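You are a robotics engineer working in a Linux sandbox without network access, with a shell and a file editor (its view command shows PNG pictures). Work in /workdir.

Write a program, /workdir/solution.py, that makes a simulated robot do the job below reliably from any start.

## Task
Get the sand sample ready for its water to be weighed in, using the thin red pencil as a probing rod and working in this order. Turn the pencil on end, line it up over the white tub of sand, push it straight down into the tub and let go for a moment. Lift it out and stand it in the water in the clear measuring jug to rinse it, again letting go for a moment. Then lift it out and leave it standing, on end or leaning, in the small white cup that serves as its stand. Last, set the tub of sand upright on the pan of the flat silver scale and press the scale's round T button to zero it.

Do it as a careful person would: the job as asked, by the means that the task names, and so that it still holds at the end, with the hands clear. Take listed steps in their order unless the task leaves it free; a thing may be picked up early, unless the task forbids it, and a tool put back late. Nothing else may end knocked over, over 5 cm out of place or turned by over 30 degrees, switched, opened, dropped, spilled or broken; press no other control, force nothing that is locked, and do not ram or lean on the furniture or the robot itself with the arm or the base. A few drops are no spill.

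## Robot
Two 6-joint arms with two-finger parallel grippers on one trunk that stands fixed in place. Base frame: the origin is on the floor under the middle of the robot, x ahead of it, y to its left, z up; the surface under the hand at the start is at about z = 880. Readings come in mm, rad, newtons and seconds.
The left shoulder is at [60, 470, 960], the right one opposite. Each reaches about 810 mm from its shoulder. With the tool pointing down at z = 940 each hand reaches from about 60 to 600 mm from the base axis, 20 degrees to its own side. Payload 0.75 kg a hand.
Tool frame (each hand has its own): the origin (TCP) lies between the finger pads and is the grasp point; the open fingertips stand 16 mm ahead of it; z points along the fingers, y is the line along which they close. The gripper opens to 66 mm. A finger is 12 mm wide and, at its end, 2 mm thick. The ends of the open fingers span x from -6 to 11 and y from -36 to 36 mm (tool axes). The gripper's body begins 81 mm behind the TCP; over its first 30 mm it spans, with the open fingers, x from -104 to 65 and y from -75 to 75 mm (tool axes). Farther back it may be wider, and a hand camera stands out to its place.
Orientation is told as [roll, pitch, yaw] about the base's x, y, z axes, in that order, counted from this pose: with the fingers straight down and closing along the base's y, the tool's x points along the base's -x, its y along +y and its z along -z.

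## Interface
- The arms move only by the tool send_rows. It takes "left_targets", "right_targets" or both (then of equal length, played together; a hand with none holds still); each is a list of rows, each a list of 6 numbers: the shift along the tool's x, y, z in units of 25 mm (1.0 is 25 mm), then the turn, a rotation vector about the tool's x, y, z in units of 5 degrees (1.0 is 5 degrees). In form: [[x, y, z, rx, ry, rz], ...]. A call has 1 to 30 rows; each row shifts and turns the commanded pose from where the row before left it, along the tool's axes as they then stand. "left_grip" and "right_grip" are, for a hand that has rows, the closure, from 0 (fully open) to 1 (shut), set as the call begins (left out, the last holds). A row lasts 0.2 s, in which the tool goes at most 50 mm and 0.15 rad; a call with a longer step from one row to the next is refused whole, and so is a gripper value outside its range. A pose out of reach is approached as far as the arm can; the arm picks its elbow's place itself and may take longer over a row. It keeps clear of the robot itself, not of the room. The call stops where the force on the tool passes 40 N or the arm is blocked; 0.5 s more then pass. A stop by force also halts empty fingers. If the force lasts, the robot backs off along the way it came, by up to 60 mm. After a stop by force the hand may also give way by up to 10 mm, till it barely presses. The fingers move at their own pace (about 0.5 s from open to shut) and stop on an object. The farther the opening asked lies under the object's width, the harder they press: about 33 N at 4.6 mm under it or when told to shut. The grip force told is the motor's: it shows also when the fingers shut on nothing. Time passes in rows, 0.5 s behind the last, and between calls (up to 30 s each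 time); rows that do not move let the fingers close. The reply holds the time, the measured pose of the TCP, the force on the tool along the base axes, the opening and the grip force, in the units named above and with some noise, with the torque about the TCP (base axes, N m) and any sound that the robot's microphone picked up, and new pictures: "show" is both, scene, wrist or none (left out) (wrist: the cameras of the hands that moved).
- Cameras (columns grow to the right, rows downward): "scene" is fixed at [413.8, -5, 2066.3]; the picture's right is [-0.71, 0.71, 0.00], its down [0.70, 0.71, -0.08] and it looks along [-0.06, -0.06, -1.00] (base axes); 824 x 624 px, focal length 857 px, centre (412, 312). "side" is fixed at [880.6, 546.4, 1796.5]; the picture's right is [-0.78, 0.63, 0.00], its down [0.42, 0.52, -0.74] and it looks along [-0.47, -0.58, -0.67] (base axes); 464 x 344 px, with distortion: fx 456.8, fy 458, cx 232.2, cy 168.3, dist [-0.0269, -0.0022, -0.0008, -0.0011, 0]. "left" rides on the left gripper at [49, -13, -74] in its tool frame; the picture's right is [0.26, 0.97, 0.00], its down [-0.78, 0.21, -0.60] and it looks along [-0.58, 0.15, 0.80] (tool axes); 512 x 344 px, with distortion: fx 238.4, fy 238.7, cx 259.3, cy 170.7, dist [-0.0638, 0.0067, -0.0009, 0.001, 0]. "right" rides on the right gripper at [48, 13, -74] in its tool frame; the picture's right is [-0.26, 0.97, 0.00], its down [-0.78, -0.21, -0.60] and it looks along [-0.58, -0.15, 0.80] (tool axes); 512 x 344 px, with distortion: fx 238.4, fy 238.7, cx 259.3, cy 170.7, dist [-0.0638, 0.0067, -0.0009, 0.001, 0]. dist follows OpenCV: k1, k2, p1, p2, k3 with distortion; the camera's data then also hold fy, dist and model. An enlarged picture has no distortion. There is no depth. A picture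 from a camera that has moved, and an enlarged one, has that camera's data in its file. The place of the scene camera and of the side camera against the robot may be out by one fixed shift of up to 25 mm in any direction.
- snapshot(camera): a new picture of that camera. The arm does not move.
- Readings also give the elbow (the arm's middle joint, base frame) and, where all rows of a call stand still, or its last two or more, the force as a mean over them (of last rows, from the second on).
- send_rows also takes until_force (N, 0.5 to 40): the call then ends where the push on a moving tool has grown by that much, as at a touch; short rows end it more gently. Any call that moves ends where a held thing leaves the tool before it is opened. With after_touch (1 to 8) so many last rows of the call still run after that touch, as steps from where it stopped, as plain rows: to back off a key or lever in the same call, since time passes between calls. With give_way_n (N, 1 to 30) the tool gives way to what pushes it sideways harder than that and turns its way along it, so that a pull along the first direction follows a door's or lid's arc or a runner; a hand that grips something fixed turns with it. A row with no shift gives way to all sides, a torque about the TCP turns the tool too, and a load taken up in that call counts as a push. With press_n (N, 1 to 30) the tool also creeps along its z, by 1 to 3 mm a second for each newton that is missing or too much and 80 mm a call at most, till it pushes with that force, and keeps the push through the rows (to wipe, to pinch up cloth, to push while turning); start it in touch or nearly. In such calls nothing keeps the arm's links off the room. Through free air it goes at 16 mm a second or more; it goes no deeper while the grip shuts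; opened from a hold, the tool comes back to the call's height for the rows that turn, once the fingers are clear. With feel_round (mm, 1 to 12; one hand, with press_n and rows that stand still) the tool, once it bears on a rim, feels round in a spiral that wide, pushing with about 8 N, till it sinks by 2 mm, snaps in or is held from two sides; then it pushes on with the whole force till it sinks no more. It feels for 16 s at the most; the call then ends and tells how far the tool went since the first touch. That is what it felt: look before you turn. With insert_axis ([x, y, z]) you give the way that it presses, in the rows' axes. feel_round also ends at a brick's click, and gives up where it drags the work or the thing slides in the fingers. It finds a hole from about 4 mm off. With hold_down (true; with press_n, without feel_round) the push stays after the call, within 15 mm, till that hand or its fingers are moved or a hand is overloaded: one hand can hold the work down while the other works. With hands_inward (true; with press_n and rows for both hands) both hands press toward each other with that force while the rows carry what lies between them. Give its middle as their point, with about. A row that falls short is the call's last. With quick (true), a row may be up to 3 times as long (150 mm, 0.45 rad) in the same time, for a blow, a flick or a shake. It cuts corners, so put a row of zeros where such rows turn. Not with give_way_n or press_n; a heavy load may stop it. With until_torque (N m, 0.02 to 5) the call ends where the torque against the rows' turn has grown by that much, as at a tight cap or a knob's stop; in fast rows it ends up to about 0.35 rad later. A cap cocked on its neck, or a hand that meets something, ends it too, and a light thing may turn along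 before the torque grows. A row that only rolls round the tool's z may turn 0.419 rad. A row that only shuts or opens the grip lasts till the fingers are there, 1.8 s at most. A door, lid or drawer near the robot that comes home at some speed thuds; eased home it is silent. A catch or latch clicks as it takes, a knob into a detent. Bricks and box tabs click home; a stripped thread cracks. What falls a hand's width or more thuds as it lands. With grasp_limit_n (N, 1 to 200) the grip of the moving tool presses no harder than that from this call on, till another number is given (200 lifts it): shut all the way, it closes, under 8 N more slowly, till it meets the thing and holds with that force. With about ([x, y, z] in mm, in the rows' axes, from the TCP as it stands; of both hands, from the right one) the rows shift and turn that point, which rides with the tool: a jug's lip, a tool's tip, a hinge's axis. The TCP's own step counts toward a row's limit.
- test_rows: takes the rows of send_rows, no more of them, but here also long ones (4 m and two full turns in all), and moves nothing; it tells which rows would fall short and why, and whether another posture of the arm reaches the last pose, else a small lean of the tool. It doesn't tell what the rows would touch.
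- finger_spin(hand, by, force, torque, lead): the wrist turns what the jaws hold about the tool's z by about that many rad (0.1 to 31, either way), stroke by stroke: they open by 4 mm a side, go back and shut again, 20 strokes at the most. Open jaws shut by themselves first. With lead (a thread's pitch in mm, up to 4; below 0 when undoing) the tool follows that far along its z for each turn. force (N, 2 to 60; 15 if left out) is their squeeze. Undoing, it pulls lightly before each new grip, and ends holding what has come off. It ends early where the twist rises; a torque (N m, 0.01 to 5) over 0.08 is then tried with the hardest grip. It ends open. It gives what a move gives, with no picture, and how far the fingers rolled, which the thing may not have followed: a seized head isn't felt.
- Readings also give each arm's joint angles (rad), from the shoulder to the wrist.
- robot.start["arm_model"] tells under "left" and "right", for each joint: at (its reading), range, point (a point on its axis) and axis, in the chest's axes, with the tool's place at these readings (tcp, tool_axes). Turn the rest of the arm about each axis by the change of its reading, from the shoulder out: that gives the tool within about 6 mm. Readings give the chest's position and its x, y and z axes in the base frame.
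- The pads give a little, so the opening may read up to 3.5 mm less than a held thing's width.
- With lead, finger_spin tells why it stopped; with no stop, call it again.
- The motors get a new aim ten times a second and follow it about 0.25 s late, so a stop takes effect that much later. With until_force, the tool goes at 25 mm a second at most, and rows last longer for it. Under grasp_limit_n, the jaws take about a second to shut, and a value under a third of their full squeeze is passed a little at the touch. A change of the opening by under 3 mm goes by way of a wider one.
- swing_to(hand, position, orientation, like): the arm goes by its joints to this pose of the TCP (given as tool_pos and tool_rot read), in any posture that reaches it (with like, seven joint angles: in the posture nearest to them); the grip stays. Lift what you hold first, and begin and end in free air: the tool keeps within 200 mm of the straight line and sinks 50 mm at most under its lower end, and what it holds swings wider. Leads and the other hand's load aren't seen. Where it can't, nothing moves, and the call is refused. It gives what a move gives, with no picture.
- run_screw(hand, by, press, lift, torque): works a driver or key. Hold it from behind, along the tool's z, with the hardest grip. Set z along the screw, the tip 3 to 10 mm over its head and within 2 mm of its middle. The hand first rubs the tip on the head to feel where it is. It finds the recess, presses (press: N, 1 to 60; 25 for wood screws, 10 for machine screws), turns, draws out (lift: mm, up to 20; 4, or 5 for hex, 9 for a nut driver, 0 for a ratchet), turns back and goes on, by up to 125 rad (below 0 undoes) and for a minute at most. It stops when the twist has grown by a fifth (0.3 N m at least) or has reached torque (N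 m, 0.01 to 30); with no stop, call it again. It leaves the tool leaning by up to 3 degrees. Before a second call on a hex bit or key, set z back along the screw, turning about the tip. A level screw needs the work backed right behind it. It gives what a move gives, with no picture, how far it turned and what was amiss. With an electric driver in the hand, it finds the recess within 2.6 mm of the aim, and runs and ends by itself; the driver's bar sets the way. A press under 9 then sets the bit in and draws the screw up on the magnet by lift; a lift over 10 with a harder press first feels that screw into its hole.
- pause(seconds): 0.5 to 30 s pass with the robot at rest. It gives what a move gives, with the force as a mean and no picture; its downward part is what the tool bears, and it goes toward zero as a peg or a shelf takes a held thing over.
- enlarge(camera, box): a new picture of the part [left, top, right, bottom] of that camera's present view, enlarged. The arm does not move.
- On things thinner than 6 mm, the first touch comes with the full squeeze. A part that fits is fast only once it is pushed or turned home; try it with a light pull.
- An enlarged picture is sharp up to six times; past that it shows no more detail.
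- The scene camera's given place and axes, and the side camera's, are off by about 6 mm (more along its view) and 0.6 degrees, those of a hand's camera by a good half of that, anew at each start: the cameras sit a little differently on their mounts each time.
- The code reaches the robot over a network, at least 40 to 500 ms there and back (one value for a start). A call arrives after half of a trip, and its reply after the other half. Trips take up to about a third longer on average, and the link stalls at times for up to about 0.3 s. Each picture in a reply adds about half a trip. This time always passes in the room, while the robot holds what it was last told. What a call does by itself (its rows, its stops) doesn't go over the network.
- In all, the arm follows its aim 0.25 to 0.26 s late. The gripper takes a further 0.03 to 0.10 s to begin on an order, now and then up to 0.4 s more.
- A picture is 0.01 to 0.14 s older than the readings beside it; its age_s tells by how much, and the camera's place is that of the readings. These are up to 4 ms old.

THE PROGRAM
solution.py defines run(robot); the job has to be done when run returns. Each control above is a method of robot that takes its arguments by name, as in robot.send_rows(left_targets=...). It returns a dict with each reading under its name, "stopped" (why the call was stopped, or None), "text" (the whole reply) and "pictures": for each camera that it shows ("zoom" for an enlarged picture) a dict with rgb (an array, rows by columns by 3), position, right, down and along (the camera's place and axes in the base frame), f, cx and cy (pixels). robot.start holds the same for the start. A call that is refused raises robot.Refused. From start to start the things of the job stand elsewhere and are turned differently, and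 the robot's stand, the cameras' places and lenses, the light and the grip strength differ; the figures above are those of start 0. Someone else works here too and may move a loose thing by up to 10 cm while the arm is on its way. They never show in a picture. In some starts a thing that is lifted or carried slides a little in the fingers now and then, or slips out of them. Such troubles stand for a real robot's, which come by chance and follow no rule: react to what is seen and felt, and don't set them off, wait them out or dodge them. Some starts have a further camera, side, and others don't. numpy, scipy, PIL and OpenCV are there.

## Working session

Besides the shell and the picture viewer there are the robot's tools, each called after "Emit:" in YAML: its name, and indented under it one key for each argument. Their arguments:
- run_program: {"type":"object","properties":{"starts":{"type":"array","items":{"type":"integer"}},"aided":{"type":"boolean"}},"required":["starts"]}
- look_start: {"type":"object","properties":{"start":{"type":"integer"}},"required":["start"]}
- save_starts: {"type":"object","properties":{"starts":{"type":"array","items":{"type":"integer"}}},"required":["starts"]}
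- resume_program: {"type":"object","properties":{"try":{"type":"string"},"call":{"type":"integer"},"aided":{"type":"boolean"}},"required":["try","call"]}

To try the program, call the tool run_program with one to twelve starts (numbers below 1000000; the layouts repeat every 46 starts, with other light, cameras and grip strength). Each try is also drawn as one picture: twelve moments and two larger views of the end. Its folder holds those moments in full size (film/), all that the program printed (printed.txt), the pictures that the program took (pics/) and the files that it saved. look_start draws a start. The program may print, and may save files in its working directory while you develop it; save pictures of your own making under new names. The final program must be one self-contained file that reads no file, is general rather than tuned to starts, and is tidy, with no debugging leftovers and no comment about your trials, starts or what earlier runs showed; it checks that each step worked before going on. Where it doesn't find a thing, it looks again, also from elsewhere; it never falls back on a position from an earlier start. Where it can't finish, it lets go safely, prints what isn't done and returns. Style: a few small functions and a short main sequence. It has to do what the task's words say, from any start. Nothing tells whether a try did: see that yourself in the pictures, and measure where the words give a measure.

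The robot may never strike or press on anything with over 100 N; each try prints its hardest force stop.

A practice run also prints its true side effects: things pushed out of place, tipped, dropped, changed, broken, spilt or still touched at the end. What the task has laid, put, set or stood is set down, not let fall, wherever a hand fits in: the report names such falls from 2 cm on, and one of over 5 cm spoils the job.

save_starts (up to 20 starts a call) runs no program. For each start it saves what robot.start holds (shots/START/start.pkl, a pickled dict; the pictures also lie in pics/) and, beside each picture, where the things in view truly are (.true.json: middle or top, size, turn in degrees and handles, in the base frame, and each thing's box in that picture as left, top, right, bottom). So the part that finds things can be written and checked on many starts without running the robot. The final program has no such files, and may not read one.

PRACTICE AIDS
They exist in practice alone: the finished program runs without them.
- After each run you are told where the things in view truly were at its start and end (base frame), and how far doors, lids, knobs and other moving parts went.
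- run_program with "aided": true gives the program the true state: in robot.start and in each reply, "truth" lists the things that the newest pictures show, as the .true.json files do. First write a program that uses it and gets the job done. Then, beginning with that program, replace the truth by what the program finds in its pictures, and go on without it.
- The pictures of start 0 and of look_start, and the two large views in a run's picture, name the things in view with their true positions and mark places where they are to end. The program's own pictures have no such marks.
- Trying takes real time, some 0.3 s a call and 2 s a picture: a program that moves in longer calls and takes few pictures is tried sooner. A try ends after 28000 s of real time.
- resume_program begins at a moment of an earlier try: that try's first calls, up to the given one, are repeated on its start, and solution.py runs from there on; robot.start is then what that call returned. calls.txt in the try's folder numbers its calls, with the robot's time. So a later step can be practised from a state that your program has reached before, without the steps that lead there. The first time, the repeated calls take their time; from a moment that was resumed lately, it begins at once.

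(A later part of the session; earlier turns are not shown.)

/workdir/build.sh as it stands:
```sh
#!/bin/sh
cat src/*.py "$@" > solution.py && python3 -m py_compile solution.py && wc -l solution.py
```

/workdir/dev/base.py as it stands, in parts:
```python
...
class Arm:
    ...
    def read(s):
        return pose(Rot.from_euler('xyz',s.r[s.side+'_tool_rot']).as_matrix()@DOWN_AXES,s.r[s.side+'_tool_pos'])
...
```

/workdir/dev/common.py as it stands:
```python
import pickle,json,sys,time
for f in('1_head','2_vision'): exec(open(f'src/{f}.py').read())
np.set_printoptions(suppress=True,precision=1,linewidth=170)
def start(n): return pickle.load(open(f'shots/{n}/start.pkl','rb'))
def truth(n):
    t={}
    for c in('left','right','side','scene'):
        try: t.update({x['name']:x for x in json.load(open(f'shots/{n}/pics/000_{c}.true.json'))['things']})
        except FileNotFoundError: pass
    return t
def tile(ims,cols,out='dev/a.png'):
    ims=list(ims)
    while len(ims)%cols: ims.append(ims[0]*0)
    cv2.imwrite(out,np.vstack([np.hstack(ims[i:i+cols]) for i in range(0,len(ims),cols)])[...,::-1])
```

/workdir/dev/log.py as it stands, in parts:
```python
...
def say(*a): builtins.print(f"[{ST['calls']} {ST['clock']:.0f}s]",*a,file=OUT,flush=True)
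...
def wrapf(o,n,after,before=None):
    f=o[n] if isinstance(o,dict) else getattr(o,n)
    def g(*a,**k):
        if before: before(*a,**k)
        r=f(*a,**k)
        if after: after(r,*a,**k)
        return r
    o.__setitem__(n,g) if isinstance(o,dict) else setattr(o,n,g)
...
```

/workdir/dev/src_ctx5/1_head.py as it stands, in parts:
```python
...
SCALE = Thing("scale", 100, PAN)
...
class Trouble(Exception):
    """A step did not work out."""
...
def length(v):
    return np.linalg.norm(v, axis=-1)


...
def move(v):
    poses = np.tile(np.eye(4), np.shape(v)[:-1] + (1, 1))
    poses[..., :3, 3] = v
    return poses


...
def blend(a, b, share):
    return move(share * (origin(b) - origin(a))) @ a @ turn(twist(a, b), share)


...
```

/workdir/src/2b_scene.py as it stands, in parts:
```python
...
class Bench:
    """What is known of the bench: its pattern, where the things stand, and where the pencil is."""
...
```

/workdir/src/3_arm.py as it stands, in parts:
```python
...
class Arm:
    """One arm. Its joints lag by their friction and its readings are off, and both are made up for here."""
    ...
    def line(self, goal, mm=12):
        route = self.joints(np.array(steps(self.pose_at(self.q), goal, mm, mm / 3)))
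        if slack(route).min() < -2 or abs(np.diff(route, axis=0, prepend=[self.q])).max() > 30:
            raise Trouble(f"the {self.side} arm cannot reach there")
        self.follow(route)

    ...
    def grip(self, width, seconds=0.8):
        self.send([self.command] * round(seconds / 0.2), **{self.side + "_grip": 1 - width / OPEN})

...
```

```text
truly, at the start (base frame, mm): pencil middle [321.0, 102.0, 884.0], turned 61.0 degrees; sand tub middle [323.0, -115.0, 923.0], turned 115.0 degrees; measuring jug middle [604.0, 121.0, 952.0], turned 43.0 degrees; dosing cup middle [450.0, 30.0, 923.0], turned -90.0 degrees; kitchen scale pan top [588.0, -180.0, 898.0], turned -90.0 degrees; kitchen scale tare button middle [483.0, -245.0, 899.0], slid to -0.0 (shut 0.0, open 2.0); mixer switch middle [566.0, 410.0, 1157.0], turned to -60.0 degrees (shut -60.0, open 60.0); marker pen middle [290.0, -280.0, 889.0], turned -90.0 degrees; mixer paddle middle [640.0, 410.0, 977.0], turned to -0.0 degrees (shut 0.0, open 360.0); mixing bowl middle [640.0, 410.0, 965.0], turned -90.0 degrees; kitchen scale middle [570.0, -180.0, 889.0], turned -90.0 degrees; mixer head middle [725.0, 410.0, 1180.0], slid to 0.0 (shut 0.0, open 170.0)
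truly, at the end (base frame, mm): pencil middle [447.0, 51.0, 959.0], turned -84.0 degrees; sand tub middle [596.0, -177.0, 941.0], turned 109.0 degrees; measuring jug middle [604.0, 121.0, 952.0], turned 43.0 degrees; dosing cup middle [451.0, 29.0, 923.0], turned -90.0 degrees; kitchen scale pan top [588.0, -180.0, 898.0], turned -90.0 degrees; kitchen scale tare button middle [483.0, -245.0, 899.0], slid to -0.0 (shut 0.0, open 2.0); marker pen middle [290.0, -280.0, 889.0], turned -90.0 degrees; belt start button middle [554.0, -606.0, 943.0], slid to -0.0 (shut 0.0, open 4.0); gauging trowel middle [330.0, -805.0, 908.0], turned -90.0 degrees; belt stop button middle [554.0, -672.0, 943.0], slid to -0.0 (shut 0.0, open 4.0); mixer paddle middle [640.0, 410.0, 977.0], turned to -0.0 degrees (shut 0.0, open 360.0); belt direction switch middle [617.0, -606.0, 944.0], turned to -35.0 degrees (shut -35.0, open 35.0); mixing bowl middle [640.0, 410.0, 965.0], turned -90.0 degrees; belt speed switch middle [617.0, -672.0, 944.0], turned to -35.0 degrees (shut -35.0, open 35.0)
truly, parts that move: kitchen scale tare button slides from 0 (shut) to 2 (open) mm: -0 at the start, -0 to 2 on the way, -0 at the end; mixer switch turns from -60 (shut) to 60 (open) degrees: -60 at the start, -60 to -60 on the way, -60 at the end; mixer paddle turns from 0 (shut) to 360 (open) degrees: -0 at the start, -0 to -0 on the way, -0 at the end; mixer head slides from 0 (shut) to 170 (open) mm: 0 at the start, 0 to 0 on the way, 0 at the end; belt speed switch turns from -35 (shut) to 35 (open) degrees: -35 at the start, -35 to -35 on the way, -35 at the end; belt direction switch turns from -35 (shut) to 35 (open) degrees: -35 at the start, -35 to -35 on the way, -35 at the end; top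 tool chest drawer slides from 0 (shut) to 375 (open) mm: 0 at the start, 0 to 0 on the way, 0 at the end; plasticiser pump slides from 0 (shut) to 13 (open) mm: -0 at the start, -0 to -0 on the way, -0 at the end
Done: finding the things
Done: probing the sand
Done: rinsing the pencil
Done: standing the pencil in its cup
Done: setting the tub on the scale
Done: zeroing the scale

start 35: the program ran to its end; ended at 376 s after 196 calls; force stops 0; side effects: none; picture: runs/027_start35/film.png
truly, at the start (base frame, mm): pencil middle [371.0, 163.0, 884.0], turned -96.0 degrees; sand tub middle [300.0, -109.0, 923.0], turned -25.0 degrees; measuring jug middle [583.0, 133.0, 952.0], turned 88.0 degrees; dosing cup middle [612.0, -41.0, 923.0], turned -92.0 degrees; kitchen scale pan top [628.0, -188.0, 898.0], turned -90.0 degrees; kitchen scale tare button middle [523.0, -253.0, 899.0], slid to -0.0 (shut 0.0, open 2.0); mixer switch middle [566.0, 360.0, 1157.0], turned to -60.0 degrees (shut -60.0, open 60.0); marker pen middle [330.0, -288.0, 889.0], turned -90.0 degrees; belt start button middle [554.0, -656.0, 943.0], slid to -0.0 (shut 0.0, open 4.0); mixer paddle middle [640.0, 360.0, 977.0], turned to -0.0 degrees (shut 0.0, open 360.0); mixing bowl middle [640.0, 360.0, 965.0], turned -90.0 degrees; gauging trowel middle [330.0, -855.0, 908.0], turned -90.0 degrees; belt stop button middle [554.0, -722.0, 943.0], slid to -0.0 (shut 0.0, open 4.0); belt direction switch middle [617.0, -656.0, 944.0], turned to -35.0 degrees (shut -35.0, open 35.0); mixer head middle [725.0, 360.0, 1180.0], slid to 0.0 (shut 0.0, open 170.0)
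truly, at the end (base frame, mm): pencil middle [592.0, -32.0, 959.0], turned -23.0 degrees; sand tub middle [634.0, -185.0, 941.0], turned -32.0 degrees; measuring jug middle [583.0, 133.0, 952.0], turned 88.0 degrees; dosing cup middle [611.0, -42.0, 923.0], turned -92.0 degrees; kitchen scale pan top [628.0, -188.0, 898.0], turned -90.0 degrees; kitchen scale tare button middle [523.0, -253.0, 899.0], slid to -0.0 (shut 0.0, open 2.0); mixer switch middle [566.0, 360.0, 1157.0], turned to -60.0 degrees (shut -60.0, open 60.0); marker pen middle [330.0, -288.0, 889.0], turned -90.0 degrees; belt start button middle [554.0, -656.0, 943.0], slid to -0.0 (shut 0.0, open 4.0); gauging trowel middle [330.0, -855.0, 908.0], turned -90.0 degrees; mixer paddle middle [640.0, 360.0, 977.0], turned to -0.0 degrees (shut 0.0, open 360.0); belt stop button middle [554.0, -722.0, 943.0], slid to -0.0 (shut 0.0, open 4.0); mixing bowl middle [640.0, 360.0, 965.0], turned -90.0 degrees; belt direction switch middle [617.0, -656.0, 944.0], turned to -35.0 degrees (shut -35.0, open 35.0)
truly, parts that move: kitchen scale tare button slides from 0 (shut) to 2 (open) mm: -0 at the start, -0 to 2 on the way, -0 at the end; mixer switch turns from -60 (shut) to 60 (open) degrees: -60 at the start, -60 to -60 on the way, -60 at the end; belt start button slides from 0 (shut) to 4 (open) mm: -0 at the start, -0 to -0 on the way, -0 at the end; mixer paddle turns from 0 (shut) to 360 (open) degrees: -0 at the start, -0 to -0 on the way, -0 at the end; belt stop button slides from 0 (shut) to 4 (open) mm: -0 at the start, -0 to -0 on the way, -0 at the end; belt direction switch turns from -35 (shut) to 35 (open) degrees: -35 at the start, -35 to -35 on the way, -35 at the end; mixer head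 slides from 0 (shut) to 170 (open) mm: 0 at the start, 0 to 0 on the way, 0 at the end; top tool chest drawer slides from 0 (shut) to 375 (open) mm: 0 at the start, 0 to 0 on the way, 0 at the end
Done: finding the things
Done: probing the sand
Done: rinsing the pencil
Done: standing the pencil in its cup
Done: setting the tub on the scale
Done: zeroing the scale
```

```bash
cd /workdir
python3 dev/sum.py 027; grep -n -A32 "TUB right" runs/027_start24/out.txt | cut -c1-220 | head -64
```

```text
027_start23 yaw+1 mx[-9. -3.2] | tub L a78 u s141 t12 w7.0 e2,-0 lo884 rest34@101 e1 | jug L a45 u s159 t44 w6.5 e1,-0 lo883 rest9@-161 e0 | cup L a45 u s159 t58 w6.6 e1,-1 lo884 rest27@-172 e8 | TUB right tilt 45 side 0 <165:sand tub 6> w9.6 lo896 <176:sand tub 5> w0.2 z0.94 learnmax3 nomatch0 [197 392s] end cpu 51
027_start24 yaw+1 mx[-9. -2.1] | tub L a102 d s139 t11 w5.9 e3,-2 lo884 rest34@127 e1 | jug L a45 u s159 t80 w6.6 e3,1 lo883 rest9@112 e4 | cup L a45 u s159 t51 w6.7 e1,-0 lo883 rest29@-175 e1 | TUB right tilt 45 side 0 w8.4 
   !![169] STOP stopped in row 1 (right hand): the held thing left the tool; the commanded pose is now the measured one
   
   !![169] ## While setting the tub on the scale: the right arm stopped: stopped in row 1 (right hand): the held thing left the too
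   | TUB right tilt 45 side 0 <195:sand tub 4> w8.3 lo892 <205:sand tub 13> w0.2 z0.99 learnmax3 nomatch2 [227 464s] end cpu 63
027_start25 yaw+0 mx[-10. 0.6] | tub L a78 d s141 t12 w6.6 e3,-0 lo884 rest35@124 e1 | jug L a45 u s159 t79 w6.4 e3,-1 lo885 rest9@-168 e2 | cup L a45 u s159 t58 w6.8 e3,-3 lo886 rest28@173 e1 | TUB right tilt 35 side 0 <162:sand tub 10> w4.1 lo895 <173:sand tub 6> w0.0 z1.00 learnmax2 nomatch2 [192 366s] end cpu 56
027_start26 yaw+1 mx[-10.6 -2.7] | tub L a78 u s141 t12 <30:pencil moved 63> 
   !![32] ## While probing the sand: the pencil is no longer where it was
   | tub L a78 u s141 t12 w6.7 e1,-1 lo885 rest33@115 e1 | jug L a45 u s159 t75 w6.5 e1,-0 lo883 rest11@132 e4 | cup L a45 u s159 t59 w6.2 e1,0 lo883 rest27@98 e2 | TUB right tilt 45 side 0 <165:sand tub 6> w7.6 lo896 <177:sand tub 3> w0.0 z0.94 learnmax4 nomatch0 [196 436s] end cpu 58
027_start27 yaw+1 mx[-11.8 -3.1] | tub L a78 u s141 t12 w6.7 e2,-1 lo885 rest35@141 e1 | jug L a45 u s159 t79 w6.6 e2,-2 lo883 rest13@104 e1 | cup L a45 u s159 t44 w6.5 e2,-2 lo883 rest28@173 e1 | TUB right tilt 35 side 0 <170:sand tub 9> w3.9 lo896 <181:sand tub 4> w0.0 z0.98 learnmax3 nomatch0 [202 416s] end cpu 56
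027_start28 yaw+0 mx[-10.7 -3.3] | tub L a78 u s141 t11 w6.9 e1,-1 lo884 rest35@86 e1 | jug L a45 u s159 t80 w6.6 e0,0 lo883 rest9@-168 e1 | cup L a45 u s159 t58 w6.0 e0,-1 lo883 rest29@-151 e1 | TUB right tilt 55 side 0 <167:sand tub 6> w13.2 lo898 w0.0 z0.99 learnmax1 nomatch0 [200 438s] end cpu 52
027_start29 yaw+2 mx[-9.3 -3.4] | tub L a78 u s141 t11 w6.6 e1,-1 lo885 rest34@153 e2 | jug L a45 u s159 t81 w6.5 e2,-3 lo885 rest11@-165 e2 | cup L a45 u s159 t58 w6.2 e1,-2 lo885 rest29@-178 e2 | TUB right tilt 35 side 0 <156:sand tub 6> w5.6 lo896 w0.3 z1.00 learnmax3 nomatch0 [186 414s] end cpu 53
027_start31 yaw-1 mx[-8.6 -1. ] | tub L a78 d s141 t11 w6.5 e1,0 lo884 rest33@104 e1 | jug L a45 u s159 t49 w6.6 e1,1 lo883 rest9@-165 e1 | cup L a45 u s159 t58 w6.6 e1,-0 lo883 rest29@175 e1 | TUB right tilt 35 side 0 <161:sand tub 11> w3.6 lo896 <172:sand tub 5> w0.3 z1.00 learnmax2 nomatch1 [191 406s] end cpu 55
027_start32 yaw+0 mx[-11.6 -1.7] | tub L a78 u s141 t11 w6.7 e1,-0 lo887 rest35@131 e1 | jug L a45 u s159 t81 w6.7 e1,0 lo883 rest11@-166 e3 | cup L a45 u s159 t58 w6.6 e1,-1 lo883 rest28@171 e2 | TUB right tilt 21 side 0 w3.2 lo897 w0.0 z1.00 learnmax4 nomatch0 [192 409s] end cpu 58
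027_start33 yaw-1 mx[-11.1 -2.1] | tub L a78 u s141 t12 w6.8 e2,-0 lo884 rest33@111 e1 | jug L a45 u s159 t75 w6.2 e2,2 lo883 rest9@104 e1 | cup L a45 u s159 t59 w6.7 e1,1 lo883 rest29@162 e2 | TUB right tilt 35 side 0 <156:sand tub 9> w4.1 lo896 <168:sand tub 4> w0.1 z1.00 learnmax4 nomatch0 [189 361s] end cpu 56
027_start34 yaw+0 mx[-6.4 -1.1] | tub R a78 u s141 t12 w6.5 e1,-2 lo884 rest33@94 e1 | jug L a30 u s160 t63 w6.4 e1,-0 lo883 rest9@124 e2 | cup L a29 u s160 t44 w6.3 e0,-0 lo883 rest29@96 e1 | TUB right tilt 35 side 0 <162:sand tub 8> w5.3 lo898 w0.0 z1.00 learnmax9 nomatch0 [191 384s] end cpu 59
027_start35 yaw+1 mx[-9.3 -3.4] | tub L a78 u s141 t11 w6.5 e2,-1 lo885 rest33@107 e2 | jug L a45 u s159 t63 w6.5 e0,2 lo883 rest11@-175 e2 | cup L a45 u s159 t59 w6.5 e1,1 lo882 rest27@157 e1 | TUB right tilt 35 side 0 <167:sand tub 8> w3.5 lo896 <176:sand tub 4> w0.3 z1.00 learnmax2 nomatch0 [196 376s] end cpu 55
116:[152 313s] TUB right tilt 45 side 0 short [-0.  0. -0.]
117-[155 329s]   grip right 48 -> 47.8 tcp [ 312.6 -114.1 1002.6]
118-[155 329s]   watch left [ -43. -111.  104.  -22.   64.   36.] side-on 0.84
119-[157 333s]   learn left [-0.5  0.8 -1.5] 0.2deg  
120-[158 335s]   learn right [1.3 0.  0.4] 0.5deg  
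121-[159 335s]   check tub ['[314.6 -58.8] 0.50', '[314.6 -58.8] 0.50'] shift [1.1 0.4 0. ] err [0.9 1.  0. ] yaw 0
122-[163 343s]   settle [-0.7  0.2  0.3] w 47.8
123-[164 345s]   learn right [-0.1  0.2 -0.2] 0.1deg  
124-[165 345s]   check tub ['[313.8 -58.5] 0.54', '[313.8 -58.4] 0.54'] shift [-0.9  0.3  0. ] err [0.  1.3 0. ] yaw 0
125-[167 350s]   grip right 0 -> 8.4 tcp [ 313.6 -112.2  951.7]
126-[167 350s]   hold [ -0.2 -53.7 951.7] al 45 ytilt -7.1 w 8.4
127-[168 352s]   settle [-2.5  0.6  0.3] w 0.2
128-[169 353s]    STOP stopped in row 1 (right hand): the held thing left the tool; the commanded pose is now the measured one
129-[169 353s] ## While setting the tub on the scale: the right arm stopped: stopped in row 1 (right hand): the held thing left the tool; the commanded pose is now the measured one
130-[170 354s]   grip left 65.7 -> 65.7 tcp [ 291.3  474.5 1160.9]
131-[171 355s]   grip left 66 -> 65.7 tcp [ 291.3  474.5 1161. ]
132-[172 357s]   grip right 30.0 -> 30.0 tcp [ 311.8 -112.5  994.8]
133-[174 360s]   grip right 66 -> 65.7 tcp [ 293.9 -111.4 1058.8]
134-[180 369s] survey scale[ 638.8 -148.8    0. ] tub[323.7 -52.    0. ] cup[547.7 114.1   0. ] jug[694.9 176.6   0. ] jugyaw -3 -3.0 sunk 16.6
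135-[180 369s]   fit_pencil 0.23 [0.25] c[ 336.3 -255.9  884. ] lean 90 az -91 | err [-188.4 -368.1  -75. ] true lean 29 az -175 lo 883
136-[180 369s]   fit_pencil 0.26 [0.25] c[332.  -88.  946.9] lean 42 az -79 | err [-192.7 -200.3  -12.1] true lean 29 az -175 lo 883
137-[180 369s]   fit_pencil 0.61 [0.63] c[523.8 111.6 958.9] lean 29 az -176 | err [-1.1 -0.6 -0.1] true lean 29 az -175 lo 883
138:[180 369s] TUB right tilt 45 side 0 short [-0.  0. -0.]
139-[183 385s]   grip right 48 -> 48.0 tcp [ 321.7 -105.1 1006.4]
140-[183 385s]   watch left [ -24. -103.  109.  -44.   65.   72.] side-on 0.92
141-[185 391s]   learn left [-0.4 -0.1 -0.9] 0.1deg  
142-[186 393s]   learn right [ 0.1  0.  -0. ] 0.0deg  
143-[187 393s]   check tub ['[324.4 -52. ] 0.51', '[324.4 -52. ] 0.51'] shift [0.7 0.1 0. ] err [0.6 0.8 0. ] yaw 0
144-[191 402s]   settle [-0.1  0.2  0.4] w 48.0
145-[192 403s]   learn right [-0.   0.1 -0.1] 0.0deg  
146-[193 403s]   check tub ['[324.4 -52. ] 0.53', '[324.4 -52. ] 0.53'] shift [ 0.1 -0.   0. ] err [0.7 0.8 0. ] yaw 0
147-[195 406s]    truth moved sand tub [313.0, -60.0, 923.0] -> [317.0, -58.0, 923.0]
148-[195 408s]   grip right 0 -> 8.3 tcp [ 324.1 -104.5  953.3]
149-[195 408s]   hold [ -0.3 -52.5 953.3] al 45 ytilt -7.1 w 8.3
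150-[196 410s]   settle [-1.7 -0.1 -1.6] w 8.1
151-[197 413s]   settle [-2.6 -2.1 -1.4] w 8.1
152-[199 418s]   settle [ 0.7 -1.6 -2. ] w 5.0
153-[200 419s]   learn right [-0.4  1.   2.1] 0.3deg  
154-[201 419s]   check scale ['[ 638.3 -148.8] 0.32', '[ 638.3 -148.8] 0.32'] shift [-0.4 -0.   0. ] err [-0.4 -0.9  0. ] yaw -1
155-[202 421s]   settle [ 1.4 -1.7  0.8] w 5.0
156-[203 423s]   ease at [ 643.6 -204.8  976.9] short [ 5.2 -1.8 15.2] F [5.6, 3.5, 12.0] [892.0, 1014.0]
157-[205 424s]    truth moved sand tub [658.0, -155.0, 954.0] -> [660.0, -154.0, 941.0]
158-[205 426s]   grip right 48 -> 47.7 tcp [ 645.2 -204.4  980.4]
159-[207 429s]   grip right 66 -> 65.5 tcp [ 639.1 -201.8 1033.8]
160-[212 435s] survey scale[ 638.7 -148.8    0. ] tub[ 671.4 -147.9   18. ] cup[547.7 114.1   0. ] jug[694.8 176.5   0. ] jugyaw -3 -3.0 sunk 16.6
161-[212 435s]   fit_pencil 0.28 [0.3] c[ 337.8 -268.6  884. ] lean 90 az 83 | err [-186.8 -380.8  -75. ] true lean 29 az -175 lo 883
162-[212 435s]   fit_pencil 0.23 [0.15] c[ 628.8 -125.5  964.5] lean 22 az 127 | err [ 104.1 -237.6    5.5] true lean 29 az -175 lo 883
163-[212 435s]   fit_pencil 0.62 [0.64] c[526.  111.9 957.1] lean 31 az -176 | err [ 1.1 -0.2 -1.9] true lean 29 az -175 lo 883
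164-[212 435s] ## Done: setting the tub on the scale
165-[214 444s]   learn right [ 0.6 -0.5 -1.7] 0.5deg  
166-[215 444s]   check scale ['[ 638.6 -149. ] 0.46', '[ 638.6 -149. ] 0.46'] shift [-0.2 -0.2  0. ] err [-0.1 -1.1  0. ] yaw -0
167-[216 448s]   grip right 0 -> 0.2 tcp [ 540.6 -209.3  972.8]
168-[221 453s]   settle [ 0.6 -0.4  3.1] w 0.2
169-[224 458s]   grip right 66 -> 66.0 tcp [ 539.8 -213.3  974. ]
170-[225 459s]   learn right [-0.2 -0.   0.2] 0.0deg  
```

```bash
cd /workdir; cat > dev/mkinj.py <<'E'
exec(open('dev/common.py').read())
plan=eval(sys.argv[1])
tab={tuple(truth(n%46)['measuring jug']['centre'][:2]):k for n,k in plan.items()}
open('dev/inj.py','w').write(f'''
TAB={tab!r}
'''+open('dev/inj0.py').read())
E
cat > dev/inj0.py <<'E'
def kind():
    if 'kind' not in ST:
        j=TR['measuring jug']['centre'][:2]; ST['kind']=TAB[min(TAB,key=lambda k:length(np.subtract(k,j)))]; say('INJECT',ST['kind'])
    return ST['kind']
def once(*k):
    if kind()[:len(k)]==k and not ST.get('done'): ST['done']=1; say('## While injecting',kind()); return True
def drop(a):
    a.grip(14,.6); a.grip(0,.6)
ST['picks']=0
_lift=Arm.lift
def lift(a,goal):
    if len(a.load)==15:
        ST['picks']+=1
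        if once('lift',ST['picks']): a.line(blend(a.pose,goal,kind()[2])); drop(a)
    _lift(a,goal)
Arm.lift=lift
_travel=Arm.travel
def travel(a,goal,ob):
    if len(a.load)==15 and once('carry',ST['picks']):
        _travel(a,a.q+(goal-a.q)*kind()[2],ob); drop(a)
    _travel(a,goal,ob)
Arm.travel=travel
def shift(b,k): b.things[k]=move(np.r_[kind()[2],0])@b.things[k]
wrapf(G,'line_up',None,lambda b,a,h,v:once('stale',v.name) and shift(b,v))
wrapf(G,'plan_tub',None,lambda b,arms:(once('stale2','tub') and shift(b,TUB)) or (once('stale2','scale') and shift(b,SCALE)))
wrapf(G,'plan_press',None,lambda b,arms:once('stale3','scale') and shift(b,SCALE))
_chk=Bench.check
def chk(b,k,views):
    if kind()==('never',k.name): raise Trouble('injected')
    _chk(b,k,views)
Bench.check=chk
_fp=Bench.find_pencil
def fp(b,views,vessels):
    if len(vessels)>1 and len(views)==1 and kind()[0]=='blind': raise Trouble('injected')
    _fp(b,views,vessels)
Bench.find_pencil=fp
E
python3 dev/mkinj.py "{36:('lift',1,1.0),37:('carry',1,1.0),38:('lift',2,0.8),39:('carry',2,0.5),40:('lift',3,0.35),41:('carry',3,1.0),42:('stale','tub',(50,60)),43:('stale','jug',(-60,-50)),44:('stale','cup',(-60,40)),45:('stale2','scale',(0,60)),0:('stale2','tub',(-20,75)),7:('never','jug')}"; LC_ALL=C ./build.sh dev/log.py dev/inj.py
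```

```text
1231 solution.py
```

Emit:
run_program:
  starts: [36,37,38,39,40,41,42,43,44,45,0,7]
  aided: true

```text
start 36: the program ran to its end; ended at 443 s after 222 calls; force stops 0; side effects: none; picture: runs/028_start36/film.png
truly, at the start (base frame, mm): pencil middle [334.0, 253.0, 884.0], turned -121.0 degrees; sand tub middle [330.0, -20.0, 923.0], turned 0.0 degrees; measuring jug middle [538.0, 232.0, 952.0], turned 144.0 degrees; dosing cup middle [515.0, 61.0, 923.0], turned 156.0 degrees; kitchen scale pan top [565.0, -130.0, 898.0], turned -90.0 degrees; kitchen scale tare button middle [460.0, -195.0, 899.0], slid to -0.0 (shut 0.0, open 2.0); mixer switch middle [566.0, 460.0, 1157.0], turned to -60.0 degrees (shut -60.0, open 60.0); belt start button middle [554.0, -556.0, 943.0], slid to -0.0 (shut 0.0, open 4.0); gauging trowel middle [330.0, -755.0, 908.0], turned -90.0 degrees; marker pen middle [267.0, -230.0, 889.0], turned -90.0 degrees; belt stop button middle [554.0, -622.0, 943.0], slid to -0.0 (shut 0.0, open 4.0); mixer paddle middle [640.0, 460.0, 977.0], turned to -0.0 degrees (shut 0.0, open 360.0); belt direction switch middle [617.0, -556.0, 944.0], turned to -35.0 degrees (shut -35.0, open 35.0); mixing bowl middle [640.0, 460.0, 965.0], turned -90.0 degrees; belt speed switch middle [617.0, -622.0, 944.0], turned to -35.0 degrees (shut -35.0, open 35.0); mixer head middle [725.0, 460.0, 1180.0], slid to 0.0 (shut 0.0, open 170.0)
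truly, at the end (base frame, mm): pencil middle [493.0, 61.0, 959.0], turned 2.0 degrees; sand tub middle [573.0, -125.0, 941.0], turned -6.0 degrees; measuring jug middle [538.0, 232.0, 952.0], turned 144.0 degrees; dosing cup middle [515.0, 61.0, 923.0], turned 156.0 degrees; kitchen scale pan top [565.0, -130.0, 898.0], turned -90.0 degrees; kitchen scale tare button middle [460.0, -195.0, 899.0], slid to -0.0 (shut 0.0, open 2.0); mixer switch middle [566.0, 460.0, 1157.0], turned to -60.0 degrees (shut -60.0, open 60.0); gauging trowel middle [330.0, -755.0, 908.0], turned -90.0 degrees; marker pen middle [267.0, -230.0, 889.0], turned -90.0 degrees; belt start button middle [554.0, -556.0, 943.0], slid to -0.0 (shut 0.0, open 4.0); belt stop button middle [554.0, -622.0, 943.0], slid to -0.0 (shut 0.0, open 4.0); mixer paddle middle [640.0, 460.0, 977.0], turned to -0.0 degrees (shut 0.0, open 360.0); belt direction switch middle [617.0, -556.0, 944.0], turned to -35.0 degrees (shut -35.0, open 35.0); mixing bowl middle [640.0, 460.0, 965.0], turned -90.0 degrees; belt speed switch middle [617.0, -622.0, 944.0], turned to -35.0 degrees (shut -35.0, open 35.0); mixer head middle [725.0, 460.0, 1180.0], slid to 0.0 (shut 0.0, open 170.0)
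truly, parts that move: kitchen scale tare button slides from 0 (shut) to 2 (open) mm: -0 at the start, -0 to 2 on the way, -0 at the end; mixer switch turns from -60 (shut) to 60 (open) degrees: -60 at the start, -60 to -60 on the way, -60 at the end; belt start button slides from 0 (shut) to 4 (open) mm: -0 at the start, -0 to -0 on the way, -0 at the end; belt stop button slides from 0 (shut) to 4 (open) mm: -0 at the start, -0 to -0 on the way, -0 at the end; mixer paddle turns from 0 (shut) to 360 (open) degrees: -0 at the start, -0 to -0 on the way, -0 at the end; belt direction switch turns from -35 (shut) to 35 (open) degrees: -35 at the start, -35 to -35 on the way, -35 at the end; belt speed switch turns from -35 (shut) to 35 (open) degrees: -35 at the start, -35 to -35 on the way, -35 at the end; mixer head slides from 0 (shut) to 170 (open) mm: 0 at the start, 0 to 0 on the way, 0 at the end
Done: finding the things
While probing the sand: the pencil has slipped out
Done: probing the sand
Done: rinsing the pencil
Done: standing the pencil in its cup
Done: setting the tub on the scale
Done: zeroing the scale

start 37: the program ran to its end; ended at 482 s after 220 calls; force stops 0; side effects: none; picture: runs/028_start37/film.png
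truly, at the start (base frame, mm): pencil middle [387.0, 273.0, 884.0], turned 9.0 degrees; sand tub middle [337.0, -45.0, 923.0], turned 12.0 degrees; measuring jug middle [580.0, 228.0, 952.0], turned -77.0 degrees; dosing cup middle [581.0, 51.0, 923.0], turned 46.0 degrees; kitchen scale pan top [597.0, -130.0, 898.0], turned -90.0 degrees; kitchen scale tare button middle [492.0, -195.0, 899.0], slid to -0.0 (shut 0.0, open 2.0); mixer switch middle [616.0, 460.0, 1157.0], turned to -60.0 degrees (shut -60.0, open 60.0); gauging trowel middle [380.0, -755.0, 908.0], turned -90.0 degrees; marker pen middle [299.0, -230.0, 889.0], turned -90.0 degrees; belt start button middle [604.0, -556.0, 943.0], slid to -0.0 (shut 0.0, open 4.0); belt stop button middle [604.0, -622.0, 943.0], slid to -0.0 (shut 0.0, open 4.0); mixer paddle middle [690.0, 460.0, 977.0], turned to -0.0 degrees (shut 0.0, open 360.0); belt direction switch middle [667.0, -556.0, 944.0], turned to -35.0 degrees (shut -35.0, open 35.0); mixing bowl middle [690.0, 460.0, 965.0], turned -90.0 degrees
truly, at the end (base frame, mm): pencil middle [559.0, 52.0, 959.0], turned 0.0 degrees; sand tub middle [605.0, -130.0, 941.0], turned 8.0 degrees; measuring jug middle [580.0, 228.0, 952.0], turned -77.0 degrees; dosing cup middle [581.0, 49.0, 923.0], turned 46.0 degrees; kitchen scale pan top [597.0, -130.0, 898.0], turned -90.0 degrees; kitchen scale tare button middle [492.0, -195.0, 899.0], slid to -0.0 (shut 0.0, open 2.0); mixer switch middle [616.0, 460.0, 1157.0], turned to -60.0 degrees (shut -60.0, open 60.0); marker pen middle [299.0, -230.0, 889.0], turned -90.0 degrees; gauging trowel middle [380.0, -755.0, 908.0], turned -90.0 degrees; belt start button middle [604.0, -556.0, 943.0],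 slid to -0.0 (shut 0.0, open 4.0); belt stop button middle [604.0, -622.0, 943.0], slid to -0.0 (shut 0.0, open 4.0); mixer paddle middle [690.0, 460.0, 977.0], turned to -0.0 degrees (shut 0.0, open 360.0)
truly, parts that move: kitchen scale tare button slides from 0 (shut) to 2 (open) mm: -0 at the start, -0 to 2 on the way, -0 at the end; mixer switch turns from -60 (shut) to 60 (open) degrees: -60 at the start, -60 to -60 on the way, -60 at the end; belt start button slides from 0 (shut) to 4 (open) mm: -0 at the start, -0 to -0 on the way, -0 at the end; belt stop button slides from 0 (shut) to 4 (open) mm: -0 at the start, -0 to -0 on the way, -0 at the end; mixer paddle turns from 0 (shut) to 360 (open) degrees: -0 at the start, -0 to -0 on the way, -0 at the end; belt direction switch turns from -35 (shut) to 35 (open) degrees: -35 at the start, -35 to -35 on the way, -35 at the end; mixer head slides from 0 (shut) to 170 (open) mm: 0 at the start, 0 to 0 on the way, 0 at the end; top tool chest drawer slides from 0 (shut) to 375 (open) mm: 0 at the start, 0 to 0 on the way, 0 at the end
Done: finding the things
While probing the sand: the pencil has slipped out
Done: probing the sand
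Done: rinsing the pencil
Done: standing the pencil in its cup
Done: setting the tub on the scale
Done: zeroing the scale

start 38: the program ran to its end; ended at 449 s after 233 calls; force stops 0; side effects: none; picture: runs/028_start38/film.png
truly, at the start (base frame, mm): pencil middle [406.0, 7.0, 884.0], turned -109.0 degrees; sand tub middle [450.0, -169.0, 923.0], turned -69.0 degrees; measuring jug middle [705.0, 134.0, 952.0], turned -114.0 degrees; dosing cup middle [638.0, -23.0, 923.0], turned 81.0 degrees; kitchen scale pan top [680.0, -230.0, 898.0], turned -90.0 degrees; kitchen scale tare button middle [575.0, -295.0, 899.0], slid to -0.0 (shut 0.0, open 2.0); mixer switch middle [566.0, 360.0, 1157.0], turned to -60.0 degrees (shut -60.0, open 60.0); marker pen middle [382.0, -330.0, 889.0], turned -90.0 degrees; mixer paddle middle [640.0, 360.0, 977.0], turned to -0.0 degrees (shut 0.0, open 360.0); mixing bowl middle [640.0, 360.0, 965.0], turned -90.0 degrees; mixer head middle [725.0, 360.0, 1180.0], slid to 0.0 (shut 0.0, open 170.0)
truly, at the end (base frame, mm): pencil middle [621.0, -15.0, 959.0], turned -23.0 degrees; sand tub middle [698.0, -229.0, 941.0], turned -62.0 degrees; measuring jug middle [705.0, 134.0, 952.0], turned -114.0 degrees; dosing cup middle [642.0, -24.0, 923.0], turned 81.0 degrees; kitchen scale pan top [680.0, -230.0, 898.0], turned -90.0 degrees; kitchen scale tare button middle [575.0, -295.0, 899.0], slid to -0.0 (shut 0.0, open 2.0); marker pen middle [382.0, -330.0, 889.0], turned -90.0 degrees; belt start button middle [554.0, -656.0, 943.0], slid to -0.0 (shut 0.0, open 4.0); gauging trowel middle [330.0, -855.0, 908.0], turned -90.0 degrees; mixer paddle middle [640.0, 360.0, 977.0],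 turned to -0.0 degrees (shut 0.0, open 360.0); mixing bowl middle [640.0, 360.0, 965.0], turned -90.0 degrees; belt direction switch middle [617.0, -656.0, 944.0], turned to -35.0 degrees (shut -35.0, open 35.0)
truly, parts that move: kitchen scale tare button slides from 0 (shut) to 2 (open) mm: -0 at the start, -0 to 2 on the way, -0 at the end; mixer switch turns from -60 (shut) to 60 (open) degrees: -60 at the start, -60 to -60 on the way, -60 at the end; mixer paddle turns from 0 (shut) to 360 (open) degrees: -0 at the start, -0 to -0 on the way, -0 at the end; mixer head slides from 0 (shut) to 170 (open) mm: 0 at the start, 0 to 0 on the way, 0 at the end; belt start button slides from 0 (shut) to 4 (open) mm: -0 at the start, -0 to -0 on the way, -0 at the end; belt stop button slides from 0 (shut) to 4 (open) mm: -0 at the start, -0 to -0 on the way, -0 at the end; belt direction switch turns from -35 (shut) to 35 (open) degrees: -35 at the start, -35 to -35 on the way, -35 at the end; plasticiser pump slides from 0 (shut) to 13 (open) mm: -0 at the start, -0 to -0 on the way, -0 at the end
Done: finding the things
While probing the sand: the left arm cannot reach there
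Done: probing the sand
While rinsing the pencil: the pencil has slipped out
Done: rinsing the pencil
Done: standing the pencil in its cup
Done: setting the tub on the scale
Done: zeroing the scale

start 39: the program ran to its end; ended at 448 s after 226 calls; force stops 0; side effects: none; picture: runs/028_start39/film.png
truly, at the start (base frame, mm): pencil middle [301.0, 91.0, 884.0], turned -101.0 degrees; sand tub middle [331.0, -117.0, 923.0], turned -168.0 degrees; measuring jug middle [597.0, 172.0, 952.0], turned -165.0 degrees; dosing cup middle [566.0, -1.0, 923.0], turned -49.0 degrees; kitchen scale pan top [571.0, -180.0, 898.0], turned -90.0 degrees; kitchen scale tare button middle [466.0, -245.0, 899.0], slid to -0.0 (shut 0.0, open 2.0); mixer switch middle [566.0, 410.0, 1157.0], turned to -60.0 degrees (shut -60.0, open 60.0); marker pen middle [273.0, -280.0, 889.0], turned -90.0 degrees; belt start button middle [554.0, -606.0, 943.0], slid to -0.0 (shut 0.0, open 4.0); gauging trowel middle [330.0, -805.0, 908.0], turned -90.0 degrees; belt stop button middle [554.0, -672.0, 943.0], slid to -0.0 (shut 0.0, open 4.0); mixer paddle middle [640.0, 410.0, 977.0], turned to -0.0 degrees (shut 0.0, open 360.0); mixing bowl middle [640.0, 410.0, 965.0], turned -90.0 degrees; belt direction switch middle [617.0, -606.0, 944.0], turned to -35.0 degrees (shut -35.0, open 35.0); mixer head middle [725.0, 410.0, 1180.0], slid to 0.0 (shut 0.0, open 170.0); belt speed switch middle [617.0, -672.0, 944.0], turned to -35.0 degrees (shut -35.0, open 35.0)
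truly, at the end (base frame, mm): pencil middle [544.0, -1.0, 959.0], turned -3.0 degrees; sand tub middle [578.0, -180.0, 941.0], turned -174.0 degrees; measuring jug middle [597.0, 172.0, 952.0], turned -165.0 degrees; dosing cup middle [566.0, -1.0, 923.0], turned -49.0 degrees; kitchen scale pan top [571.0, -180.0, 898.0], turned -90.0 degrees; kitchen scale tare button middle [466.0, -245.0, 899.0], slid to -0.0 (shut 0.0, open 2.0); mixer switch middle [566.0, 410.0, 1157.0], turned to -60.0 degrees (shut -60.0, open 60.0); marker pen middle [273.0, -280.0, 889.0], turned -90.0 degrees; belt start button middle [554.0, -606.0, 943.0], slid to -0.0 (shut 0.0, open 4.0); gauging trowel middle [330.0, -805.0, 908.0], turned -90.0 degrees; belt stop button middle [554.0, -672.0, 943.0], slid to -0.0 (shut 0.0, open 4.0); mixer paddle middle [640.0, 410.0, 977.0], turned to -0.0 degrees (shut 0.0, open 360.0); belt direction switch middle [617.0, -606.0, 944.0], turned to -35.0 degrees (shut -35.0, open 35.0); mixing bowl middle [640.0, 410.0, 965.0], turned -90.0 degrees; belt speed switch middle [617.0, -672.0, 944.0], turned to -35.0 degrees (shut -35.0, open 35.0)
truly, parts that move: kitchen scale tare button slides from 0 (shut) to 2 (open) mm: -0 at the start, -0 to 2 on the way, -0 at the end; mixer switch turns from -60 (shut) to 60 (open) degrees: -60 at the start, -60 to -60 on the way, -60 at the end; belt start button slides from 0 (shut) to 4 (open) mm: -0 at the start, -0 to -0 on the way, -0 at the end; belt stop button slides from 0 (shut) to 4 (open) mm: -0 at the start, -0 to -0 on the way, -0 at the end; mixer paddle turns from 0 (shut) to 360 (open) degrees: -0 at the start, -0 to -0 on the way, -0 at the end; belt direction switch turns from -35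 (shut) to 35 (open) degrees: -35 at the start, -35 to -35 on the way, -35 at the end; mixer head slides from 0 (shut) to 170 (open) mm: 0 at the start, 0 to 0 on the way, 0 at the end; belt speed switch turns from -35 (shut) to 35 (open) degrees: -35 at the start, -35 to -35 on the way, -35 at the end
Done: finding the things
Done: probing the sand
While rinsing the pencil: the pencil has slipped out
Done: rinsing the pencil
Done: standing the pencil in its cup
Done: setting the tub on the scale
Done: zeroing the scale

start 40: the program ran to its end; ended at 402 s after 191 calls; force stops 0; side effects: none; picture: runs/028_start40/film.png
truly, at the start (base frame, mm): pencil middle [299.0, 197.0, 884.0], turned -61.0 degrees; sand tub middle [418.0, -15.0, 923.0], turned -141.0 degrees; measuring jug middle [561.0, 280.0, 952.0], turned -47.0 degrees; dosing cup middle [576.0, 74.0, 923.0], turned 161.0 degrees; kitchen scale pan top [666.0, -80.0, 898.0], turned -90.0 degrees; kitchen scale tare button middle [561.0, -145.0, 899.0], slid to -0.0 (shut 0.0, open 2.0); gauging trowel middle [330.0, -705.0, 908.0], turned -90.0 degrees; belt start button middle [554.0, -506.0, 943.0], slid to -0.0 (shut 0.0, open 4.0); belt stop button middle [554.0, -572.0, 943.0], slid to -0.0 (shut 0.0, open 4.0); belt direction switch middle [617.0, -506.0, 944.0], turned to -35.0 degrees (shut -35.0, open 35.0); belt speed switch middle [617.0, -572.0, 944.0], turned to -35.0 degrees (shut -35.0, open 35.0); marker pen middle [368.0, -180.0, 889.0], turned -90.0 degrees; emergency stop middle [696.0, -506.0, 961.0], slid to 0.0 (shut 0.0, open 7.0)
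truly, at the end (base frame, mm): pencil middle [546.0, 291.0, 954.0], turned -22.0 degrees; sand tub middle [418.0, -15.0, 923.0], turned -141.0 degrees; measuring jug middle [561.0, 280.0, 952.0], turned -47.0 degrees; dosing cup middle [576.0, 74.0, 923.0], turned 161.0 degrees; kitchen scale pan top [666.0, -80.0, 898.0], turned -90.0 degrees; kitchen scale tare button middle [561.0, -145.0, 899.0], slid to -0.0 (shut 0.0, open 2.0); mixer switch middle [566.0, 510.0, 1157.0], turned to -60.0 degrees (shut -60.0, open 60.0); gauging trowel middle [330.0, -705.0, 908.0], turned -90.0 degrees; belt start button middle [554.0, -506.0, 943.0], slid to -0.0 (shut 0.0, open 4.0); belt stop button middle [554.0, -572.0, 943.0], slid to -0.0 (shut 0.0, open 4.0); belt direction switch middle [617.0, -506.0, 944.0], turned to -35.0 degrees (shut -35.0, open 35.0); marker pen middle [368.0, -180.0, 889.0], turned -90.0 degrees; mixer paddle middle [640.0, 510.0, 977.0], turned to -0.0 degrees (shut 0.0, open 360.0); belt speed switch middle [617.0, -572.0, 944.0], turned to -35.0 degrees (shut -35.0, open 35.0); mixing bowl middle [640.0, 510.0, 965.0], turned -90.0 degrees
truly, parts that move: kitchen scale tare button slides from 0 (shut) to 2 (open) mm: -0 at the start, -0 to -0 on the way, -0 at the end; belt start button slides from 0 (shut) to 4 (open) mm: -0 at the start, -0 to -0 on the way, -0 at the end; belt stop button slides from 0 (shut) to 4 (open) mm: -0 at the start, -0 to -0 on the way, -0 at the end; belt direction switch turns from -35 (shut) to 35 (open) degrees: -35 at the start, -35 to -35 on the way, -35 at the end; belt speed switch turns from -35 (shut) to 35 (open) degrees: -35 at the start, -35 to -35 on the way, -35 at the end; emergency stop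 slides from 0 (shut) to 7 (open) mm: 0 at the start, 0 to 0 on the way, 0 at the end; mixer switch turns from -60 (shut) to 60 (open) degrees: -60 at the start, -60 to -60 on the way, -60 at the end; mixer paddle turns from 0 (shut) to 360 (open) degrees: -0 at the start, -0 to -0 on the way, -0 at the end
Done: finding the things
Done: probing the sand
Done: rinsing the pencil
While standing the pencil in its cup: the pencil has slipped out
While standing the pencil in its cup: there is no clear way to take the pencil to the jug
While standing the pencil in its cup: there is no clear way to take the pencil to the jug
While standing the pencil in its cup: there is no clear way to take the pencil to the jug
While standing the pencil in its cup: there is no clear way to take the pencil to the jug
While standing the pencil in its cup: there is no clear way to take the pencil to the jug
While standing the pencil in its cup: there is no clear way to take the pencil to the jug
While standing the pencil in its cup: there is no clear way to take the pencil to the jug
Not done: standing the pencil in its cup, setting the tub on the scale, zeroing the scale

start 41: the program ran to its end; ended at 463 s after 228 calls; force stops 0; side effects: none; picture: runs/028_start41/film.png
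truly, at the start (base frame, mm): pencil middle [418.0, 267.0, 884.0], turned -129.0 degrees; sand tub middle [465.0, -18.0, 923.0], turned 103.0 degrees; measuring jug middle [634.0, 265.0, 952.0], turned -1.0 degrees; dosing cup middle [499.0, 113.0, 923.0], turned -166.0 degrees; kitchen scale pan top [687.0, -80.0, 898.0], turned -90.0 degrees; kitchen scale tare button middle [582.0, -145.0, 899.0], slid to -0.0 (shut 0.0, open 2.0); mixer switch middle [566.0, 510.0, 1157.0], turned to -60.0 degrees (shut -60.0, open 60.0); gauging trowel middle [330.0, -705.0, 908.0], turned -90.0 degrees; belt start button middle [554.0, -506.0, 943.0], slid to -0.0 (shut 0.0, open 4.0); belt stop button middle [554.0, -572.0, 943.0], slid to -0.0 (shut 0.0, open 4.0); belt direction switch middle [617.0, -506.0, 944.0], turned to -35.0 degrees (shut -35.0, open 35.0); mixer paddle middle [640.0, 510.0, 977.0], turned to -0.0 degrees (shut 0.0, open 360.0); belt speed switch middle [617.0, -572.0, 944.0], turned to -35.0 degrees (shut -35.0, open 35.0); mixing bowl middle [640.0, 510.0, 965.0], turned -90.0 degrees; marker pen middle [389.0, -180.0, 889.0], turned -90.0 degrees; mixer head middle [725.0, 510.0, 1180.0], slid to 0.0 (shut 0.0, open 170.0)
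truly, at the end (base frame, mm): pencil middle [481.0, 101.0, 959.0], turned 41.0 degrees; sand tub middle [670.0, -93.0, 941.0], turned 114.0 degrees; measuring jug middle [634.0, 265.0, 952.0], turned 0.0 degrees; dosing cup middle [499.0, 115.0, 923.0], turned -165.0 degrees; kitchen scale pan top [687.0, -80.0, 898.0], turned -90.0 degrees; kitchen scale tare button middle [582.0, -145.0, 899.0], slid to -0.0 (shut 0.0, open 2.0); mixer switch middle [566.0, 510.0, 1157.0], turned to -60.0 degrees (shut -60.0, open 60.0); gauging trowel middle [330.0, -705.0, 908.0], turned -90.0 degrees; belt start button middle [554.0, -506.0, 943.0], slid to -0.0 (shut 0.0, open 4.0); belt stop button middle [554.0, -572.0, 943.0], slid to -0.0 (shut 0.0, open 4.0); belt direction switch middle [617.0, -506.0, 944.0], turned to -35.0 degrees (shut -35.0, open 35.0); marker pen middle [389.0, -180.0, 889.0], turned -90.0 degrees; belt speed switch middle [617.0, -572.0, 944.0], turned to -35.0 degrees (shut -35.0, open 35.0); mixer paddle middle [640.0, 510.0, 977.0], turned to -0.0 degrees (shut 0.0, open 360.0); mixing bowl middle [640.0, 510.0, 965.0], turned -90.0 degrees
truly, parts that move: kitchen scale tare button slides from 0 (shut) to 2 (open) mm: -0 at the start, -0 to 2 on the way, -0 at the end; mixer switch turns from -60 (shut) to 60 (open) degrees: -60 at the start, -60 to -60 on the way, -60 at the end; belt start button slides from 0 (shut) to 4 (open) mm: -0 at the start, -0 to -0 on the way, -0 at the end; belt stop button slides from 0 (shut) to 4 (open) mm: -0 at the start, -0 to -0 on the way, -0 at the end; belt direction switch turns from -35 (shut) to 35 (open) degrees: -35 at the start, -35 to -35 on the way, -35 at the end; mixer paddle turns from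 0 (shut) to 360 (open) degrees: -0 at the start, -0 to -0 on the way, -0 at the end; belt speed switch turns from -35 (shut) to 35 (open) degrees: -35 at the start, -35 to -35 on the way, -35 at the end; mixer head slides from 0 (shut) to 170 (open) mm: 0 at the start, 0 to 0 on the way, 0 at the end
Done: finding the things
Done: probing the sand
Done: rinsing the pencil
While standing the pencil in its cup: the pencil has slipped out
Done: standing the pencil in its cup
Done: setting the tub on the scale
Done: zeroing the scale

start 42: the program ran to its end; ended at 443 s after 210 calls; force stops 0; side effects: none; picture: runs/028_start42/film.png
truly, at the start (base frame, mm): pencil middle [276.0, 216.0, 884.0], turned -111.0 degrees; sand tub middle [312.0, -79.0, 923.0], turned -3.0 degrees; measuring jug middle [582.0, 229.0, 952.0], turned 4.0 degrees; dosing cup middle [492.0, 16.0, 923.0], turned 1.0 degrees; kitchen scale pan top [574.0, -180.0, 898.0], turned -90.0 degrees; kitchen scale tare button middle [469.0, -245.0, 899.0], slid to -0.0 (shut 0.0, open 2.0); mixer switch middle [566.0, 410.0, 1157.0], turned to -60.0 degrees (shut -60.0, open 60.0); marker pen middle [276.0, -280.0, 889.0], turned -90.0 degrees; belt start button middle [554.0, -606.0, 943.0], slid to -0.0 (shut 0.0, open 4.0); gauging trowel middle [330.0, -805.0, 908.0], turned -90.0 degrees; belt stop button middle [554.0, -672.0, 943.0], slid to -0.0 (shut 0.0, open 4.0); mixer paddle middle [640.0, 410.0, 977.0], turned to -0.0 degrees (shut 0.0, open 360.0); mixing bowl middle [640.0, 410.0, 965.0], turned -90.0 degrees; belt direction switch middle [617.0, -606.0, 944.0], turned to -35.0 degrees (shut -35.0, open 35.0); mixer head middle [725.0, 410.0,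 1180.0], slid to 0.0 (shut 0.0, open 170.0); belt speed switch middle [617.0, -672.0, 944.0], turned to -35.0 degrees (shut -35.0, open 35.0)
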